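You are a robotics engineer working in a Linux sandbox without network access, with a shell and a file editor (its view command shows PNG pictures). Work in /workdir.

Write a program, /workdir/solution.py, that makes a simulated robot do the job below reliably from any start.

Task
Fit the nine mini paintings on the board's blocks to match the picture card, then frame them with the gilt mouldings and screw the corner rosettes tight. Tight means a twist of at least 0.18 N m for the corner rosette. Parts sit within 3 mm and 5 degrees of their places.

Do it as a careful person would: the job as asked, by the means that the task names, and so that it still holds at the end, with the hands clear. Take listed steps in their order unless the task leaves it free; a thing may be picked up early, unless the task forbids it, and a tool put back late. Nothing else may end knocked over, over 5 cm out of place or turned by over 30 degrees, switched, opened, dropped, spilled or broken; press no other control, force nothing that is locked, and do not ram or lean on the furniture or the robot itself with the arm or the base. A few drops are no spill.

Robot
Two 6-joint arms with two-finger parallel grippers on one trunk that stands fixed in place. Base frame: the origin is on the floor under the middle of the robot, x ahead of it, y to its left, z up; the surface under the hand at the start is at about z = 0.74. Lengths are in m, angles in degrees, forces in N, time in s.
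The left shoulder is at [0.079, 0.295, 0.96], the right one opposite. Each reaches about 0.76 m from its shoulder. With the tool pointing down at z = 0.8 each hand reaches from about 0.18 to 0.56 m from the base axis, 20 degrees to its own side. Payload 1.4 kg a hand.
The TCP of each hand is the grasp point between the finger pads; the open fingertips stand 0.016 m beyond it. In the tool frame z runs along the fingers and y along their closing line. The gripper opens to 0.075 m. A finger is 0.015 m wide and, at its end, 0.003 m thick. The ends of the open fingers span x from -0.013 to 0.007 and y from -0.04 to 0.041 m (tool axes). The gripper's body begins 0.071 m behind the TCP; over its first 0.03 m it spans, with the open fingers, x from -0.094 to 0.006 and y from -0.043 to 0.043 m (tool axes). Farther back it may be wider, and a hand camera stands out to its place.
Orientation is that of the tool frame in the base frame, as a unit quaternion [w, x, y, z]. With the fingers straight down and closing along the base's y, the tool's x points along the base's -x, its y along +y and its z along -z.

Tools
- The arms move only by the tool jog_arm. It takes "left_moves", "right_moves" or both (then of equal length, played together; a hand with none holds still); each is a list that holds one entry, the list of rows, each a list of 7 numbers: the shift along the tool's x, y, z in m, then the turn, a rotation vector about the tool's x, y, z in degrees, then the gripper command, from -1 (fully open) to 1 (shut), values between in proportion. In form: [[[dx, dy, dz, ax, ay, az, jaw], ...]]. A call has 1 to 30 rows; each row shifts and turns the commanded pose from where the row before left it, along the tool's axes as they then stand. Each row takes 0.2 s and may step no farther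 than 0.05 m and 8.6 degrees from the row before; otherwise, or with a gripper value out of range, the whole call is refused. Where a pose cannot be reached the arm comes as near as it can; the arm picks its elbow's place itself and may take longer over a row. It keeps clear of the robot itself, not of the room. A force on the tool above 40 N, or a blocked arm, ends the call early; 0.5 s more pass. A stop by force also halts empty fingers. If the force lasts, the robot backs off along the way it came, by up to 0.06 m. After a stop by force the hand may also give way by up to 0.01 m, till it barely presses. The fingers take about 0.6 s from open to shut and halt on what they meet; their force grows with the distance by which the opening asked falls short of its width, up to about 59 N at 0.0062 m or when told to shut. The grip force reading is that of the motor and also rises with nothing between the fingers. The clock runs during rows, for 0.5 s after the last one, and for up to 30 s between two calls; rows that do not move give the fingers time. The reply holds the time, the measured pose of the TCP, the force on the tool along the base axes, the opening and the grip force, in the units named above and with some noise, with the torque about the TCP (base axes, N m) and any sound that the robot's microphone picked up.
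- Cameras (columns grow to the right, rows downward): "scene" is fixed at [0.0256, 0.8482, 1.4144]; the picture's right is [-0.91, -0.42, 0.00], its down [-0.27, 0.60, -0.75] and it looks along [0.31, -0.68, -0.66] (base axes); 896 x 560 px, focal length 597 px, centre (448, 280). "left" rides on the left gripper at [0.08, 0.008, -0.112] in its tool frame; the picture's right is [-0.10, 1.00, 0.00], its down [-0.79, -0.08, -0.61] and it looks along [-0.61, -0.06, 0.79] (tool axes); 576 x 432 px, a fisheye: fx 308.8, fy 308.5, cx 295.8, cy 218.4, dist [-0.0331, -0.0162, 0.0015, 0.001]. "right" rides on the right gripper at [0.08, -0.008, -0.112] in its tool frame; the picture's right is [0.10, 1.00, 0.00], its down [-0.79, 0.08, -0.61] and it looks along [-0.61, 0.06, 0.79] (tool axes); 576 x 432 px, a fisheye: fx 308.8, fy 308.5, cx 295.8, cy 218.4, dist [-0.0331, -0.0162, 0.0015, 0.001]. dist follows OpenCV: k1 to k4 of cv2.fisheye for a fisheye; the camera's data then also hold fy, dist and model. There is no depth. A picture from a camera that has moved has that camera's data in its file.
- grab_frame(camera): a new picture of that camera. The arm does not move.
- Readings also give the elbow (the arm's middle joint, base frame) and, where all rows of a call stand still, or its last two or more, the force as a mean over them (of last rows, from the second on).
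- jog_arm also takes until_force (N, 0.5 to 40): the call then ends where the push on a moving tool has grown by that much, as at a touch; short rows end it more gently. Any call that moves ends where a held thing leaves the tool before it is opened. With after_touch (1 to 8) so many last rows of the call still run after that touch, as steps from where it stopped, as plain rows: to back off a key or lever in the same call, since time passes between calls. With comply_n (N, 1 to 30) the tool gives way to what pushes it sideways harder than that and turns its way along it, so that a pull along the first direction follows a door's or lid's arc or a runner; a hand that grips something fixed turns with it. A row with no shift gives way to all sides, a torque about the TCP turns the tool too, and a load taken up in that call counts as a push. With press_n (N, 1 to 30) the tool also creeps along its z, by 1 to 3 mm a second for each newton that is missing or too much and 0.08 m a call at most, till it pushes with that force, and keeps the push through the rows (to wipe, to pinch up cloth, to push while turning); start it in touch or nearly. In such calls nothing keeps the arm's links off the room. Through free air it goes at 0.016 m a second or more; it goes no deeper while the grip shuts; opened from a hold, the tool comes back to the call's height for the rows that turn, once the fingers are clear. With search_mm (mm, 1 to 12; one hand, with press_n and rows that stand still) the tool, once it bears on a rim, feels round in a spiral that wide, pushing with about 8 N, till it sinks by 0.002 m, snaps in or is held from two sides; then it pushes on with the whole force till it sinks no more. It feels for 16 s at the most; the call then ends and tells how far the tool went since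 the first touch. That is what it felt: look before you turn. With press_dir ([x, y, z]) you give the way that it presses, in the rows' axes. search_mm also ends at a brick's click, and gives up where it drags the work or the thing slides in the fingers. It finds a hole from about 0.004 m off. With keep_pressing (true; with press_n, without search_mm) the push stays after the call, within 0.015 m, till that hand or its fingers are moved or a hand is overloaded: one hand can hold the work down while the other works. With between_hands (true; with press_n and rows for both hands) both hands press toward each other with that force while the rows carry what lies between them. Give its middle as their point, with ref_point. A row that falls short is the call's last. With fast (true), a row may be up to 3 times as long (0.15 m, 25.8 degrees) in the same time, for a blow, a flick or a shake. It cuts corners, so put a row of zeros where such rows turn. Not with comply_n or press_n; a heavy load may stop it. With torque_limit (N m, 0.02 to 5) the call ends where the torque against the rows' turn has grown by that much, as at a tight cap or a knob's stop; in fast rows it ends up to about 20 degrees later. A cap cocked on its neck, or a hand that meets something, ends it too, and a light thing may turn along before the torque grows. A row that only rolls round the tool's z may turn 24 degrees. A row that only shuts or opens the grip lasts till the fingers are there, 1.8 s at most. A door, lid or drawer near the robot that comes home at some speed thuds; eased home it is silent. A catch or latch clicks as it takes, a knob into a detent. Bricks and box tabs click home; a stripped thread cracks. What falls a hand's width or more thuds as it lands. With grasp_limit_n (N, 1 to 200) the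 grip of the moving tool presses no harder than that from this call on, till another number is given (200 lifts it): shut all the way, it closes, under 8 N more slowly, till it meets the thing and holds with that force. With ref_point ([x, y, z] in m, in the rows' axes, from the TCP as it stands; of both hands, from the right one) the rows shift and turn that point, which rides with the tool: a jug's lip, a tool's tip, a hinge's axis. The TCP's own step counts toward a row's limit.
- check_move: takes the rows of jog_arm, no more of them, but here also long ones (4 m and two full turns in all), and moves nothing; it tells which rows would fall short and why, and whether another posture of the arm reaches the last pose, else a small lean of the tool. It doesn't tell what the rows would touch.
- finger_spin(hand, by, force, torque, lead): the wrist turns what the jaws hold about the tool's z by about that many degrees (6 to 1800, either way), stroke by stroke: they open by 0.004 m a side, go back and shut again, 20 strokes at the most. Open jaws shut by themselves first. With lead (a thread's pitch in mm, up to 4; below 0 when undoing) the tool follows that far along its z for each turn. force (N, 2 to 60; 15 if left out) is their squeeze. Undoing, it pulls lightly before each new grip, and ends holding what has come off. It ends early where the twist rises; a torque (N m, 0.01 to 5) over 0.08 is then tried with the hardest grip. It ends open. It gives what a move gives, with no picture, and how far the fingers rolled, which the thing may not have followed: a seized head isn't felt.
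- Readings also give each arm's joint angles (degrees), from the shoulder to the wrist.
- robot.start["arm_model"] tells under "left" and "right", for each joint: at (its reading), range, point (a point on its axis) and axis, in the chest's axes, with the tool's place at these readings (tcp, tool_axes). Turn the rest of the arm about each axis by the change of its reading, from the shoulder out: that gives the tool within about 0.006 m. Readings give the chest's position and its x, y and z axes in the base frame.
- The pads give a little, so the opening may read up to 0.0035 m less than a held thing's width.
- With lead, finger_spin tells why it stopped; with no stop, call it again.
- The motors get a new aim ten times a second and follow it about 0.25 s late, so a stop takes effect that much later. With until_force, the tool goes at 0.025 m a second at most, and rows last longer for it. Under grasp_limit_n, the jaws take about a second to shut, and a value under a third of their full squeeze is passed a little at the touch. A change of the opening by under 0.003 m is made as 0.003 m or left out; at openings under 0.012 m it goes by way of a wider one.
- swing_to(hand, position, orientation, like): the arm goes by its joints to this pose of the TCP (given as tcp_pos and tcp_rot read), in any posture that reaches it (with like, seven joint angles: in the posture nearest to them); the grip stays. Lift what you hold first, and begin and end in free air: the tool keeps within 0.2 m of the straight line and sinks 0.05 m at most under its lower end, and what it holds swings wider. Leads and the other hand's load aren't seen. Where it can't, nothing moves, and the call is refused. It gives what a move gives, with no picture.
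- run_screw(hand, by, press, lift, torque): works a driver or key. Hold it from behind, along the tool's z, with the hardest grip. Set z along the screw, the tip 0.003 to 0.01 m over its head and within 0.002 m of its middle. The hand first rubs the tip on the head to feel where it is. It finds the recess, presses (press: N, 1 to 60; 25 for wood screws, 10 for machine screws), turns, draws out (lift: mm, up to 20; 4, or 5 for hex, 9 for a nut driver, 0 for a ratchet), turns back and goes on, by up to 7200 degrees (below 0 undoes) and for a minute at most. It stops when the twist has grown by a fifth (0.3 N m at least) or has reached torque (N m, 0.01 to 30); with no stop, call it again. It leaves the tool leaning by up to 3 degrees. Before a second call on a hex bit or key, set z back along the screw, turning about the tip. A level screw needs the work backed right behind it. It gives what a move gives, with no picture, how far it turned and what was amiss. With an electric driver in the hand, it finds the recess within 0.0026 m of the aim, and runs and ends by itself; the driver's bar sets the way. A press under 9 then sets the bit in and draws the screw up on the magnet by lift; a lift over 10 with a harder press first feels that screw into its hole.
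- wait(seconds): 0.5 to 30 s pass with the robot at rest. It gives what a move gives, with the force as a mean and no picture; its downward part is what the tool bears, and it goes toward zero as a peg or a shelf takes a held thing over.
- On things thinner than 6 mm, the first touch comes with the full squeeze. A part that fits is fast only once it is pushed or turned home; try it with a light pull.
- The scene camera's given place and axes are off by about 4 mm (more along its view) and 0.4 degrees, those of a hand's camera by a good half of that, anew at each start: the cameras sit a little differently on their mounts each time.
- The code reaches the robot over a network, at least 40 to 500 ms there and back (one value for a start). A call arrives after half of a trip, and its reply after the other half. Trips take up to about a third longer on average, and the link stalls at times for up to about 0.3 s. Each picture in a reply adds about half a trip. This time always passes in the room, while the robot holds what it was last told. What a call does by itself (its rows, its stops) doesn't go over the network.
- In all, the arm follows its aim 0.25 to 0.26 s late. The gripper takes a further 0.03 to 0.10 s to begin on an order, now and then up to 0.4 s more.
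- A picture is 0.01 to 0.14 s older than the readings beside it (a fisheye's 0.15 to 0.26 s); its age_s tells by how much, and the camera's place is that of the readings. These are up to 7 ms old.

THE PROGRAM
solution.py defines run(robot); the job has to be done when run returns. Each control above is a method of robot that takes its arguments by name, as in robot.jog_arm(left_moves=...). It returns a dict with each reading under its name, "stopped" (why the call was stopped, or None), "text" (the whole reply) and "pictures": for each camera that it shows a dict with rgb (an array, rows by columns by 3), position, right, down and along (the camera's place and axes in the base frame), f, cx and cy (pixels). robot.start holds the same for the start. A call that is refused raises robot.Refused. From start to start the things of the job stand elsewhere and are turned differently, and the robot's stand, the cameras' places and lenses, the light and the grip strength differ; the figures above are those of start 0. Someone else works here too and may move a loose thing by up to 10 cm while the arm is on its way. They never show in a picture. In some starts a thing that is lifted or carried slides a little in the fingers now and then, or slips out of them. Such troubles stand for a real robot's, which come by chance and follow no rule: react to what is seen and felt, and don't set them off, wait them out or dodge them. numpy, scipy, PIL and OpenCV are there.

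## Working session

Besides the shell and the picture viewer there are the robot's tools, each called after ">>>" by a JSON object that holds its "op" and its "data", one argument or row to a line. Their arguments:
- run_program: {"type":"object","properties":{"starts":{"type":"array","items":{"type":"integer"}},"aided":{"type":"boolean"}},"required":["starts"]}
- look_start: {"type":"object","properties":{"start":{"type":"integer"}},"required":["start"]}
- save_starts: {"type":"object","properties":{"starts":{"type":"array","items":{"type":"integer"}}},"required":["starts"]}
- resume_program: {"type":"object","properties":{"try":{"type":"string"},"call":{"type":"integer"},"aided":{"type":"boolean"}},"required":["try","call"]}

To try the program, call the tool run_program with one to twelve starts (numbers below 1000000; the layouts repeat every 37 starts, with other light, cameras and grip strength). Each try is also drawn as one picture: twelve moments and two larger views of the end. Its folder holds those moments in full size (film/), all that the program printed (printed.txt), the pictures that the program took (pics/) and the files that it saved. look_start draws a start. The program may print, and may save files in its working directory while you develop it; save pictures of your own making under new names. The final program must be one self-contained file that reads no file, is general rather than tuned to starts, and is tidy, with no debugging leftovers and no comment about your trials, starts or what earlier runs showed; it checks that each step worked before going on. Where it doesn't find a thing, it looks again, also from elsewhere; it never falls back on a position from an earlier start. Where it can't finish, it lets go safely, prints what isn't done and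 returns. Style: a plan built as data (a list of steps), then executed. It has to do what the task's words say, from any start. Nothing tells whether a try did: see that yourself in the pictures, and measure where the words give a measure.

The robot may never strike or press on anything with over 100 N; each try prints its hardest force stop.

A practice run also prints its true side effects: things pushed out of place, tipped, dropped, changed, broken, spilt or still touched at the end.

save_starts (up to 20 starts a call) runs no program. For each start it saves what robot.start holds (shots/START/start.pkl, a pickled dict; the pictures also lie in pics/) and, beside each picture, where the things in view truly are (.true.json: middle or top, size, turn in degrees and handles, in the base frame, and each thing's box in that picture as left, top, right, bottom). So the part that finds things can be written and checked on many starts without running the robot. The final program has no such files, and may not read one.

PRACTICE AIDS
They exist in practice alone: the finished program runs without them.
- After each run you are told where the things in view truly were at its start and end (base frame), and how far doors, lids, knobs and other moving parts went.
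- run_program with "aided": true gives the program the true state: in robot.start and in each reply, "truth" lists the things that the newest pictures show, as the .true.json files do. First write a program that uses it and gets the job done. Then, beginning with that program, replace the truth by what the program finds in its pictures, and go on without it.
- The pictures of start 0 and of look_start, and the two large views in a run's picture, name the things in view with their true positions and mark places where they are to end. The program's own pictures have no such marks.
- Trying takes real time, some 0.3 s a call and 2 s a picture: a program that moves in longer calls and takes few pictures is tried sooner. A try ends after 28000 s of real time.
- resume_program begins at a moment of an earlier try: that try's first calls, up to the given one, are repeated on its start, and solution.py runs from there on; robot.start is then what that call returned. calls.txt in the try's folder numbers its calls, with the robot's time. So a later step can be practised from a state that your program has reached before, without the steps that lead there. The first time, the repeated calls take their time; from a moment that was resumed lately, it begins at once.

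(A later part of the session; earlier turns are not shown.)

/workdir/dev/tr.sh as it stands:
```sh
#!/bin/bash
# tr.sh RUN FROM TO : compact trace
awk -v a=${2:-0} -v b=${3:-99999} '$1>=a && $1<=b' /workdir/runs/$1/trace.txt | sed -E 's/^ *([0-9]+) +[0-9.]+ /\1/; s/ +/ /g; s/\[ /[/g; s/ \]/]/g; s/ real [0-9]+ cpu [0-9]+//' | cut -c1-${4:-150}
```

>>> {"op": "resume_program", "data": {
  "try": "runs/041_start17",
  "call": 495,
  "aided": true
}}

```text
start 17: the program ran to its end; ended at 939 s after 155 calls; force stops 0; side effects: none; picture: runs/044_start17/film.png
truly, at the start (base frame, m): mounting board middle [0.404, 0.089, 0.757], turned -82.0 degrees; mini painting middle [0.364, 0.453, 0.746], turned -60.0 degrees; mini painting middle [0.287, 0.275, 0.746], turned 2.0 degrees; mini painting middle [0.543, 0.517, 0.746], turned -165.0 degrees; mini painting middle [0.447, 0.585, 0.746], turned 136.0 degrees; mini painting middle [0.281, 0.52, 0.746], turned 4.0 degrees; mini painting middle [0.479, 0.366, 0.746], turned -1.0 degrees; mini painting middle [0.282, 0.378, 0.746], turned 13.0 degrees; mini painting middle [0.597, 0.257, 0.746], turned -95.0 degrees; mini painting middle [0.404, 0.298, 0.746], turned -163.0 degrees; gilt moulding middle [0.43, -0.09, 0.747], turned 0.0 degrees; gilt moulding middle [0.626, 0.046, 0.747], turned 89.0 degrees; gilt moulding middle [0.393, -0.189, 0.747], turned -180.0 degrees; gilt moulding middle [0.468, -0.3, 0.747], turned -1.0 degrees; corner rosette middle [0.363, -0.137, 0.746], turned 117.0 degrees; corner rosette middle [0.589, -0.164, 0.746], turned -120.0 degrees
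truly, at the end (base frame, m): mounting board middle [0.394, 0.023, 0.757], turned -90.0 degrees; mini painting middle [0.46, 0.089, 0.762], turned -90.0 degrees; mini painting middle [0.461, 0.023, 0.762], turned -90.0 degrees; mini painting middle [0.461, -0.043, 0.762], turned -90.0 degrees; mini painting middle [0.394, 0.089, 0.762], turned -90.0 degrees; mini painting middle [0.395, 0.024, 0.762], turned -90.0 degrees; mini painting middle [0.395, -0.043, 0.762], turned -89.0 degrees; mini painting middle [0.328, 0.089, 0.762], turned -90.0 degrees; mini painting middle [0.329, 0.022, 0.762], turned -90.0 degrees; mini painting middle [0.329, -0.044, 0.762], turned -90.0 degrees; gilt moulding middle [0.396, -0.095, 0.759], turned 0.0 degrees; gilt moulding middle [0.28, 0.022, 0.759], turned -90.0 degrees; gilt moulding middle [0.394, 0.138, 0.759], turned -179.0 degrees; gilt moulding middle [0.513, 0.025, 0.759], turned 91.0 degrees; corner rosette middle [0.509, 0.139, 0.778], turned 150.0 degrees; corner rosette middle [0.589, -0.164, 0.746], turned -120.0 degrees
dev stop
```

```bash
cd /workdir; dev/tr.sh 044_start17 495 600 140 | grep "push\|take\|SETB"; dev/tr.sh 041_start13 1563 1600 140;  dev/tr.sh 041_start13 1666 1677 140; cd dev; python rv.py 041_start13 1571,1574,1577,1580,1583,1586 3 1.4 110
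```

```text
495 push moulding (0.635 0.045 0.737 h-91 t0) (0.635 0.158 0.737 h-66 t0) 0.04
506 push (0.651 0.010 0.738 h-94 t0)
506 push moulding (0.651 0.010 0.738 h-94 t0) (0.664 0.034 0.738 h176 t0) 0.04
527 push (0.592 0.012 0.741 h-74 t0)
527 take left moulding 15 from (0.577 0.063 0.748 h-74 t30) to (0.531 0.244 0.747 h82 t30) stage e2.4
550 take left moulding 15 from (0.547 0.352 0.746 h-98 t10) to (0.282 0.075 0.759 h-90 t10) final e0.0
593 take left rosette 10 from (0.364 -0.136 0.741 h-165 t0) to (0.509 0.138 0.775 h-45 t-0) final e2.3
1563 look_at left (0.260 0.008 0.876 h0 t19) eye [-9. 147. 220.] n1009 s0.90
1563 gaps [-1.1 -0.8] n67 s1.00
1563 ===== check painting 1
1565 look_at left (0.479 0.073 0.826 h-60 t5) eye [-70. -38. 191.] n954 s0.81
1565 sits True [0.1 -0.3 1.7 1.6 -0.8 -0.2] n124 s0.83 B [409.6 17. 739.2 -1.5]
1565 ===== check painting 2
1568 look_at left (0.473 0.006 0.826 h-105 t5) eye [-70. 24. 191.] n860 s0.78
1568 sits True [-0.7 0. 2.5 -0.1 0.2 -0.3] n125 s0.83 B [411. 15.4 740.3 -1.5]
1568 ===== check painting 3
1572 look_at right (0.481 -0.043 0.833 h60 t5) eye [79. -28. 197.] n1085 s0.91
1572 sits False [0. -0.2 2.9 0.7 0. -0.2] n149 s0.99 B [411.9 17.4 739.6 -1.7]
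1575 look_at right (0.484 -0.041 0.828 h46 t5) eye [67. -46. 191.] n943 s0.85
1575 sits False [0. -0.8 2.8 1.1 -0.2 -0.3] n103 s0.69 B [413.7 17.4 740.7 -1.7]
1578 look_at right (0.481 -0.042 0.830 h60 t4) eye [78. -27. 194.] n1065 s0.90
1578 sits False [-0. -0.2 2.8 0.8 0.1 -0.1] n122 s0.98 B [412.8 17.6 740.8 -1.8]
1581 look_at right (0.479 -0.039 0.832 h75 t5) eye [81. -6. 196.] n964 s0.84
1581 sits False [-0. -0.1 2.8 0.5 0.1 -0.1] n125 s1.00 B [412.1 17.7 740.2 -1.8]
1584 look_at right (0.483 -0.038 0.834 h60 t6) eye [75. -26. 197.] n1057 s0.89
1584 sits False [-0.1 -0. 2.7 0.7 0. -0.1] n115 s0.92 B [412.6 17.6 739.8 -1.8]
1586 look_at right (0.476 -0.062 0.830 h90 t20) eye [129. 17. 167.] n923 s0.89
1586 sits False [0.3 -0.7 2.6 0.6 -0.1 -0.4] n125 s1.00 B [411. 15.9 740.5 -1.5]
1586 SETBACK Setback('the painting does not sit in its place')
1586 ===== recover
1592 ===== find lost parts
1592 find painting
1595 ===== clear the board
1598 look_at right (0.478 -0.046 0.832 h60 t4) eye [80. -30. 196.] n1006 s0.85
1598 sits False [0.3 -0.2 2.8 0.5 -0. -0.2] n150 s1.00 B [411.8 17.5 739.5 -1.7]
1666 look_at right (0.422 0.012 0.834 h-15 t5) eye [-3. -80. 196.] n861 s0.83
1666 sits True [-0.2 -0.5 2.3 -0.5 0.1 0.3] n117 s0.94 B [409.4 16.7 739.2 -1.7]
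1666 ===== check painting 6
1668 look_at right (0.417 -0.051 0.830 h-15 t5) eye [-7. -81. 195.] n947 s0.90
1668 sits True [-0. -0.6 2.1 -0.4 -0. -0.2] n123 s0.98 B [410.1 15.2 739.7 -1.9]
1668 ===== check painting 7
1670 look_at right (0.359 0.080 0.833 h-15 t5) eye [-4. -77. 198.] n897 s0.86
1670 sits False [0.1 -0.8 3. -0.3 0.1 -0.7] n103 s0.82 B [408.6 17. 738.4 -1.8]
1673 look_at right (0.357 0.089 0.832 h15 t5) eye [34. -72. 197.] n1070 s0.91
1673 sits False [-0.2 -0.6 2.5 -0.1 2. -0.6] n125 s0.83 B [409.2 17.1 738.4 -1.8]
1676 look_at right (0.355 0.095 0.831 h45 t5) eye [66. -45. 195.] n894 s0.86
1676 sits True [-0.6 0.2 0.7 1.4 1.1 -0.9] n136 s0.91 B [409.7 18.4 738.9 -1.8]
1676 ===== check painting 8Traceback (most recent call last):
  File "/workdir/dev/rv.py", line 50, in <module>
    a=sys.argv;show(a[1],[int(x) for x in a[2].split(',')],int(a[3]) if len(a)>3 else 2,float(a[4]) if len(a)>4 else 1.3,int(a[5]) if len(a)>5 else None)
               ~~~~^^^^^^^^^^^^^^^^^^^^^^^^^^^^^^^^^^^^^^^^^^^^^^^^^^^^^^^^^^^^^^^^^^^^^^^^^^^^^^^^^^^^^^^^^^^^^^^^^^^^^^^^^^^^^^^^^^^^^^^^^^^^^^^^^^^^^^
  File "/workdir/dev/rv.py", line 39, in show
    j,v=view_at(d,n);it=[(BOARD+j.scene.shape_of(j.scene.fitted()),j.scene.board)]+[(p.shape,p.pose) for p in j.scene.loose() if p.pose is not None]
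        ~~~~~~~^^^^^
  File "/workdir/dev/rv.py", line 20, in view_at
    j=j or job_at(d,n);r=pickle.load(open(f'/workdir/runs/{d}/views/{n}.pkl','rb'));a=j.arms[r['arm']=='right']
                                     ~~~~^^^^^^^^^^^^^^^^^^^^^^^^^^^^^^^^^^^^^^^^^
FileNotFoundError: [Errno 2] No such file or directory: '/workdir/runs/041_start13/views/1571.pkl'
```

```bash
cd /workdir && ls && wc -l src/*.py && cat src/f_scene.py
```

```text
dev
pics
runs
shots
solution.py
src
start0
tmp
   109 src/a_geometry.py
   213 src/b_arm.py
   154 src/c_shapes.py
   248 src/d_vision.py
    66 src/e_calibration.py
   353 src/f_scene.py
   179 src/g_room.py
   652 src/h_job.py
    80 src/i_plan.py
  2054 total
# ---------------------------------------------------------------------------------------- scene

GRAIN = 2 * MM
GRID_X, GRID_Y = np.meshgrid(np.arange(550) * GRAIN, np.arange(-450, 451) * GRAIN)


@dataclass(eq=False)
class Part:
    """A part, its pose while it lies at a known spot, and where it was last known to be.
    Once it is fitted, its place is the pose in the board's frame where it belongs."""
    kind: Kind
    front: list
    pose: np.ndarray = None
    last_known: np.ndarray = None
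    place: np.ndarray = None
    face_down: bool = False
    checked: bool = False
    tight: bool = False

    @property
    def shape(self):
        return BACKS[self.kind] if self.face_down else self.front

    @property
    def hull(self):
        return apply(self.pose, self.shape[0].hull)

    @property
    def looks(self):
        return self.shape if self.place is None else {MOULDING: LAID_MOULDING, ROSETTE: SET_ROSETTE}.get(self.kind, self.shape)

    def pattern(self):
        return Pattern(self.shape, 2 * MM if self.kind is ROSETTE else 2.5 * MM, 3)

    def lose(self, near=None):
        self.last_known, self.pose, self.place = self.pose if near is None else near, None, None
        self.checked = self.tight = False


def cells_of(points):
    """The columns and rows of the scene's maps at which points lie."""
    cells = np.round(points[..., :2] / GRAIN).astype(np.int32) + np.int32([0, len(GRID_X) // 2])
    return np.clip(cells, 0, np.int32(GRID_X.shape[::-1]) - 1)


def at(chart, points):
    cells = cells_of(points)
    return chart[cells[..., 1], cells[..., 0]]


def blank():
    return np.zeros(GRID_X.shape, np.float32)


def paint(chart, points, value):
    return cv2.fillConvexPoly(chart, cv2.convexHull(cells_of(points)), float(value))


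def widened(chart, by):
    size = 2 * round(by / GRAIN) + 1
    return cv2.dilate(chart, cv2.getStructuringElement(cv2.MORPH_ELLIPSE, (size, size)))


def blueness_in(view, height, clear):
    """A map of how blue a view shows the points at some height, and a map of where it shows them."""
    pixels, eye = view.pixels(np.dstack([GRID_X, GRID_Y, height + 0 * GRID_X])), place_of(view.camera)
    return (np.log(sample(view.rgb, pixels) + 8) @ np.float32([-1, 0, 1]),
            (sample(clear, pixels) > 0) & (np.hypot(GRID_X - eye[0], GRID_Y - eye[1]) < 0.6))


def search_card(view):
    """The rough pose of the framed picture on the card."""
    pattern = Pattern(CARD, 4 * MM, 3)
    planes = [upright(x, 0, TABLE, yaw * DEG - QUARTER) @ CARD_STAND for x in np.arange(0.5, 0.9, 0.025) for yaw in (-9, 0, 9)]
    return max((search(view, [pattern], plane, (0.45, 0.02), [0])[0] for plane in planes), key=lambda match: match[0])[2]


def sight_card(view, guess):
    """The pose of the framed picture on the card near a guess, or None."""
    found = fit(view, CARD, guess, (6 * MM, 12 * MM, 4 * DEG, 2 * DEG))
    found = fit(view, CARD, found.pose, (3 * MM, 8 * MM, 2 * DEG, 1 * DEG))
    return found.pose if found.count > 200 and found.support > 0.8 else None


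def read_artworks(views, card):
    """The card's nine artworks, each from the nearest view that shows it whole."""
    sightings, arts = [(view, sight_card(view, card)) for view in views], []
    for row, column in CELLS:
        tiles = [(view, pose @ shift(-column * TILE_PITCH, row * TILE_PITCH)) for view, pose in sightings if pose is not None]
        tiles.sort(key=lambda tile: norm(place_of(tile[0].camera) - place_of(tile[1])))
        faces = [view.flatten(tile, TILE_HALF, TILE_HALF / 20) for view, tile in tiles]
        arts += [rgb for rgb, usable in faces if usable.mean() > 0.98][:1]
    return arts


def fit_mitres(view, pose, spread, clear):
    """Fits only the ends of a moulding, which may lie farther along it by some spread."""
    return fit_within(view, MITRES, pose, np.diag([spread, 0.5 * MM, 1e-4, 1e-4, 1e-4, 1e-4]), clear)


def shows_face(view, part, pose):
    """Whether a part shows the side that it is taken to: a rosette its red gem or its dark hole, a painting its plain back."""
    def colours(outline, height):
        points = apply(pose, np.c_[outline, [height] * len(outline)])
        return (sample(view.rgb, view.pixels(points)[None])[0] + 8)[view.shows(points) | ~view.shows(points).any()]
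    if part.kind is not ROSETTE:
        return not part.face_down or (np.log(colours(np.vstack([disc(0.02, 24), disc(8 * MM, 8)]), 0.012)) @ OPPONENT)[:, 1:].std(0).max() < 0.04
    hole, gem, rim = (np.median(colours(disc(radius, 12), 0.012), 0) for radius in (1.5 * MM, 3.3 * MM, 0.011))
    is_red = gem[0] / rim[0] > 1.12 * gem[1] / rim[1]
    return not is_red and hole[0] < 0.72 * rim[0] if part.face_down else is_red


class Scene:
    """What is known of the table: where the card, the board and the parts are."""

    def __init__(self):
        self.board = self.board_home = self.working_pose = None
        self.paintings, self.parts = [], []
        self.off_table = blank()
        self.card_relief = np.float32(np.clip((GRID_X - 0.54) * np.tan(60 * DEG), 0, 0.29))  # until the card is found

    def loose(self, kind=None):
        return [part for part in self.parts if part.place is None and kind in (None, part.kind)]

    def strays(self):
        """The loose parts that lie on the board."""
        return [part for part in self.loose() if part.pose is not None and self.over_board(part.pose)]

    def fitted(self, kind=None):
        return [part for part in self.parts if part.place is not None and kind in (None, part.kind)]

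    def is_complete(self):
        return not self.loose() and all(part.tight for part in self.fitted(ROSETTE))

    def rosettes_on(self, place):
        """The rosettes that are fitted over the ends of a moulding's place."""
        return [part for part in self.fitted(ROSETTE) if miss(part.place, place)[0] < 0.15]

    def clamped_ends(self, moulding):
        tight = [place_of(part.place) for part in self.fitted(ROSETTE) if part.tight]
        return np.array([any(norm(end - place) < 0.05 for place in tight) for end in apply(moulding.place, MOULDING_ENDS)])

    def place_near(self, part):
        """The free place that a loose part has all but reached, or None."""
        places = {MOULDING: MOULDING_PLACES, ROSETTE: ROSETTE_PLACES}.get(part.kind) or [PAINTING_PLACES[self.paintings.index(part)]]
        for place in places:
            aside, above, angle = miss(part.pose, self.board @ place)
            if not self.part_at(place) and aside < 8 * MM and above < 5 * MM and (part.kind is ROSETTE or angle < 6 * DEG):
                return place
        return None

    def doubt_all(self):
        for part in self.parts:
            part.checked = False

    def part_at(self, place):
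        return next((part for part in self.parts if part.place is place), None)

    def set_card(self, card):
        foot = levelled(card @ shift(0, -0.154))
        across, behind, _ = np.moveaxis(apply(inv(foot), np.dstack([GRID_X, GRID_Y, 0 * GRID_X])), -1, 0)
        self.card_relief = np.float32(np.clip((behind + 0.008) * np.tan(60 * DEG), 0, 0.29) * (abs(across - 0.06) < 0.23))

    def set_board(self, board):
        """Takes in a new pose of the board; what lies on it has gone along."""
        for part in self.parts:
            if part.pose is not None and self.over_board(part.pose):
                part.pose = board @ inv(self.board) @ part.pose
        self.board = board

    def over_board(self, pose):
        return bool(BOARD[0].covers(place_of(inv(self.board) @ pose)[:2], 5 * MM))

    def set_table(self, views):
        """Finds the table's top: the patch around the board that has the colour next to the board."""
        blueness, shown = map(np.array, zip(*(blueness_in(view, TABLE, view.clear) for view in views)))
        count = shown.sum(0)
        blueness = (blueness * shown).sum(0) / (count + 1e-6)
        board = paint(blank(), apply(self.board, BOARD[0].hull), 1)
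        usual = np.median(blueness[(widened(board, 0.06) > widened(board, 0.02)) & (count > 0)])
        blue = cv2.morphologyEx(np.uint8((blueness > usual - 0.18) & (count > 0)), cv2.MORPH_OPEN, np.ones((9, 9)))
        _, patches = cv2.connectedComponents(blue | np.uint8(widened(board, 0.03)))
        top = (patches == at(patches, place_of(self.board))) & (blue > 0)
        top &= GRID_X > np.median(top.argmax(1)[top.any(1)]) * GRAIN - 4 * MM
        self.off_table = cv2.fillConvexPoly(blank() + 1, cv2.convexHull(np.int32(np.argwhere(top)[:, ::-1])), 0)

    def search_standing(self, views):
        """Where most views show something unknown standing on the table (x across it), or None."""
        open_table, votes, count = widened(self.off_table + self.card_relief, 0.01) == 0, blank(), blank()
        for view in views:
            blueness, shown = blueness_in(view, TABLE + 0.012, self.unhidden(view, None, True))
            shown &= open_table
            if shown.any():
                votes += shown & (blueness < np.median(blueness[shown]) - 0.3)
                count += shown
        _, patches = cv2.connectedComponents(np.uint8((votes >= 3) & (votes > 0.7 * count)))
        sizes = np.bincount(patches.ravel())
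        sizes[patches[widened(np.float32(~open_table), GRAIN) > 0]] = 0
        if sizes.max() < 20:
            return None
        points = np.dstack([GRID_X, GRID_Y])[patches == sizes.argmax()]
        across = np.linalg.eigh(np.cov(points.T))[1][:, 0]
        return upright(*points.mean(0), TABLE, np.arctan2(*across[::-1]))

    def relief(self, without=None):
        """A map of how high things stand over the table."""
        bodies = [] if self.board is None else [apply(self.board, prism.hull) for prism in BOARD + STUDS]
        bodies += [part.hull for part in self.parts if part is not without and part.pose is not None]
        heights = blank()
        for points in sorted(bodies, key=lambda points: points[:, 2].max()):
            paint(heights, points, points[:, 2].max() - TABLE)
        return np.maximum(heights, self.card_relief)

    def unhidden(self, view, without=None, beside_board=False):
        """The usable pixels of a view, less those that other loose parts or rosettes, the hand's load and perhaps the board cover."""
        hulls = [part.hull for part in self.parts if part is not without and part.pose is not None
                 and (part.place is None or part.kind is ROSETTE or beside_board)]
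        if view.arm.held not in (None, without):
            hulls.append(apply(view.hand @ view.arm.load, view.arm.held.shape[0].hull))
        return view.without(hulls + [apply(self.board, BOARD[0].hull)] * beside_board)

    def shape_of(self, parts):
        """Some fitted parts as one shape, in the board's frame."""
        return [prism.moved(levelled(inv(self.board) @ part.pose)) for part in parts for prism in part.looks]

    def sight_board(self, view, spread=3 * MM, guess=None):
        """Measures the board anew in a view; loose mouldings guide the fit only roughly. Returns whether that worked."""
        guess = self.board if guess is None else guess
        guess, clear = upright(*place_of(guess)[:2], TABLE, yaw_of(guess)), self.unhidden(view)
        shape, height, lean = BOARD + self.shape_of(self.fitted()), 2 * MM, 0.4 * DEG
        firm = shape
        if self.fitted(MOULDING):
            firm, height, lean = self.shape_of(self.fitted(PAINTING)), 0.4 * MM, 0.12 * DEG
        found = fit(view, shape, guess, (spread, height, lean, spread * 5), clear)
        found = fit(view, firm, found.pose, (1.2 * MM, height, lean, 0.4 * DEG), clear)
        good = found.count >= 60 and found.support > 0.6
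        if good:
            self.set_board(found.pose)
        return good

    def search_board(self, view):
        """Searches a view for the board around its last place. Returns whether it was found."""
        pattern = Pattern(BOARD + self.shape_of(self.fitted()), 3 * MM, 4)
        score, _, pose = search(view, [pattern], self.board @ shift(z=BLOCK_TOP), (0.14, 0.14), np.arange(-40, 41, 4) * DEG)[0]
        return score > 0.25 and self.sight_board(view, 5 * MM, pose @ shift(z=-BLOCK_TOP))

    def sight(self, view, part, guess, spread=5 * MM, height=1.5 * MM, lean=0.3 * DEG):
        """Measures a part near a guess. Returns its fit if the picture bears it out, else None."""
        clear = self.unhidden(view, part, not self.over_board(guess))
        twist = 1e-4 if part.kind is ROSETTE else spread / norm(part.shape[0].outline[0])
        rough = fit(view, part.shape, guess, (spread, height, lean, twist), clear).pose
        if part.kind is MOULDING:
            rough = max((fit_mitres(view, rough @ shift(along), 8 * MM, clear) for along in (0, -0.02, 0.02)), key=lambda found: found.count).pose
        found = fit(view, part.shape, rough, (1.5 * MM, height, lean, min(twist, 1 * DEG)), clear)
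        return found if found.count >= 30 and found.support >= 0.65 and found.pose[2, 3] > TABLE - 0.011 else None

    def sits(self, view, part):
        """Whether a view shows a fitted painting on its block, or a rosette far enough down its stud."""
        place = self.board @ part.place
        if part.kind is PAINTING:
            found = self.sight(view, part, place, 2 * MM, 2 * MM, 1.5 * DEG)
            good = found and self.recognise(view, found) is part and np.less(miss(found.pose, place), (2.2 * MM, 2.5 * MM, 3 * DEG)).all()
        else:
            spread = np.diag([1 * MM, 1 * MM, 4 * MM, 1e-3, 1e-3, 1e-3])
            found = fit_within(view, GEM, place @ shift(z=-5 * MM), spread, view.clear)
            aside, above, _ = miss(found.pose, place)
            good = found.support > 0.65 and shows_face(view, part, found.pose) and aside < 2.5 * MM and above < (SEATED + 3 * MM if part.tight else 0)
        if good:
            part.pose = found.pose
        return bool(good)

    def gaps(self, view, part):
        """How far outward of its place each end of a laid moulding lies, or None. It goes by
        the paintings and by the edge that the moulding turns away from the camera."""
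        clear = view.without([rosette.hull for rosette in self.fitted(ROSETTE)])
        board = fit(view, self.shape_of(self.fitted(PAINTING)), self.board, (1.5 * MM, 1.5 * MM, 0.3 * DEG, 0.5 * DEG), clear).pose
        place = board @ part.place
        edge = INNER_EDGE if place_of(inv(place) @ view.camera)[Y] > 0 else OUTER_EDGE
        found = fit(view, edge, place, (3 * MM, 1e-5, 1e-5, 1.2 * DEG), clear)
        if found.count < 35 or found.support < 0.7:
            return None
        part.pose = self.board @ inv(board) @ found.pose
        return apply(inv(place) @ found.pose, MOULDING_ENDS)[:, Y]

    def recognise(self, view, found):
        """Which painting a fit shows, or None. It turns the fit upright."""
        scores = likeness(view, found.pose, [painting.front[0].colour for painting in self.paintings])
        index, quarters = np.unravel_index(scores.argmax(), scores.shape)
        found.pose = found.pose @ turn(Z, quarters * QUARTER)
        return self.paintings[index] if scores.max() > 0.6 else None

    def identify(self, view, part, guess, height, lean):
        """Like sight, but it also makes sure which painting it is, and which way round and up a part lies."""
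        turns = {PAINTING: range(0, 90, 15), MOULDING: (0, 180), ROSETTE: (0,)}[part.kind]
        fits = [self.sight(view, part, guess @ turn(Z, angle * DEG), 4 * MM, height, lean) for angle in turns]
        fits = [found for found in fits if found and shows_face(view, part, found.pose)]
        if part.kind is MOULDING:
            clear = self.unhidden(view, part, not self.over_board(guess))
            fits = [fit_mitres(view, found.pose, 1 * MM, clear) for found in fits]
            fits = [found for found in fits if found.count >= 12 and found.support > 0.6]
        found = max(fits, key=lambda found: found.count, default=None)
        if found and part.kind is PAINTING and self.recognise(view, found) is not (None if part.face_down else part):
            return None
        return found

    def search_parts(self, views, parts, anyhow=False):
        """Searches views for parts that lie flat on the table, or anyhow on top of something."""
        level, height, lean = (TABLE + 0.015, 8 * MM, 8 * DEG) if anyhow else (TABLE, 1.5 * MM, 0.3 * DEG)
        for kind, least in product((PAINTING, MOULDING, ROSETTE), (0.55, 0.3)):
            for view in views:
                wanted = [part for part in parts if part.kind is kind and part.pose is None]
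                models = wanted if kind is PAINTING else wanted[:1]
                middle = place_of(view.camera) - 0.5 * (view.camera[2, 3] - TABLE) * view.hand[:3, 2] / view.hand[2, 2]
                matches = search(view, [model.pattern() for model in models], shift(*middle[:2], level + 0.01), (0.26, 0.26),
                                 np.multiply(kind.yaws, DEG), 1 if kind is PAINTING else 6, self.unhidden(view)) if models else []
                for score, index, pose in matches:
                    part = wanted[index] if kind is PAINTING else next((part for part in wanted if part.pose is None), None)
                    if part and score > least and not self.taken(pose, kind) and (anyhow or not self.over_board(pose)):
                        found = self.identify(view, part, pose @ shift(z=-0.01), height, lean)
                        if found and not self.taken(found.pose, kind):
                            part.pose = found.pose
                            self.refine(views, part, height, lean)

    def review(self, view):
        """Measures the board and the loose parts that should be in plain sight, and searches for those that are gone."""
        if view.shows(place_of(self.board)[None]).all() and view.steepness(self.board) > 0.5:
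            self.sight_board(view, 6 * MM)
        for part in self.loose():
            if part.pose is not None and view.shows(part.hull).all() and view.steepness(part.pose) > 0.5:
                found = self.sight(view, part, part.pose, 4 * MM, 2 * MM, 1 * DEG)
                if found:
                    part.pose = found.pose
                else:
                    part.lose()
        for face_down, anyhow in product((False, True), repeat=2):
            lost = [part for part in self.loose() if part.pose is None and (part.kind in BACKS or not face_down)]
            for part in lost:
                part.face_down = face_down
            self.search_parts([view], lost, anyhow)

    def refine(self, views, part, height, lean):
        """Measures a part again in the view that shows it best."""
        def worth(view):
            return view.shows(part.hull).mean() ** 3 * view.steepness(part.pose) / norm(place_of(view.camera) - place_of(part.pose))
        found = self.identify(max(views, key=worth), part, part.pose, height, lean)
        if found:
            part.pose = found.pose

    def taken(self, pose, kind):
        """Whether this spot is off the table, or the card, another loose part or a fitted part of this kind is there."""
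        return at(self.card_relief + self.off_table, place_of(pose)) > 0.02 or any(
            part.shape[0].covers(place_of(inv(part.pose) @ pose)[:2], 4 * MM)
            for part in self.parts if part.pose is not None and (part.place is None or part.kind is kind))
```

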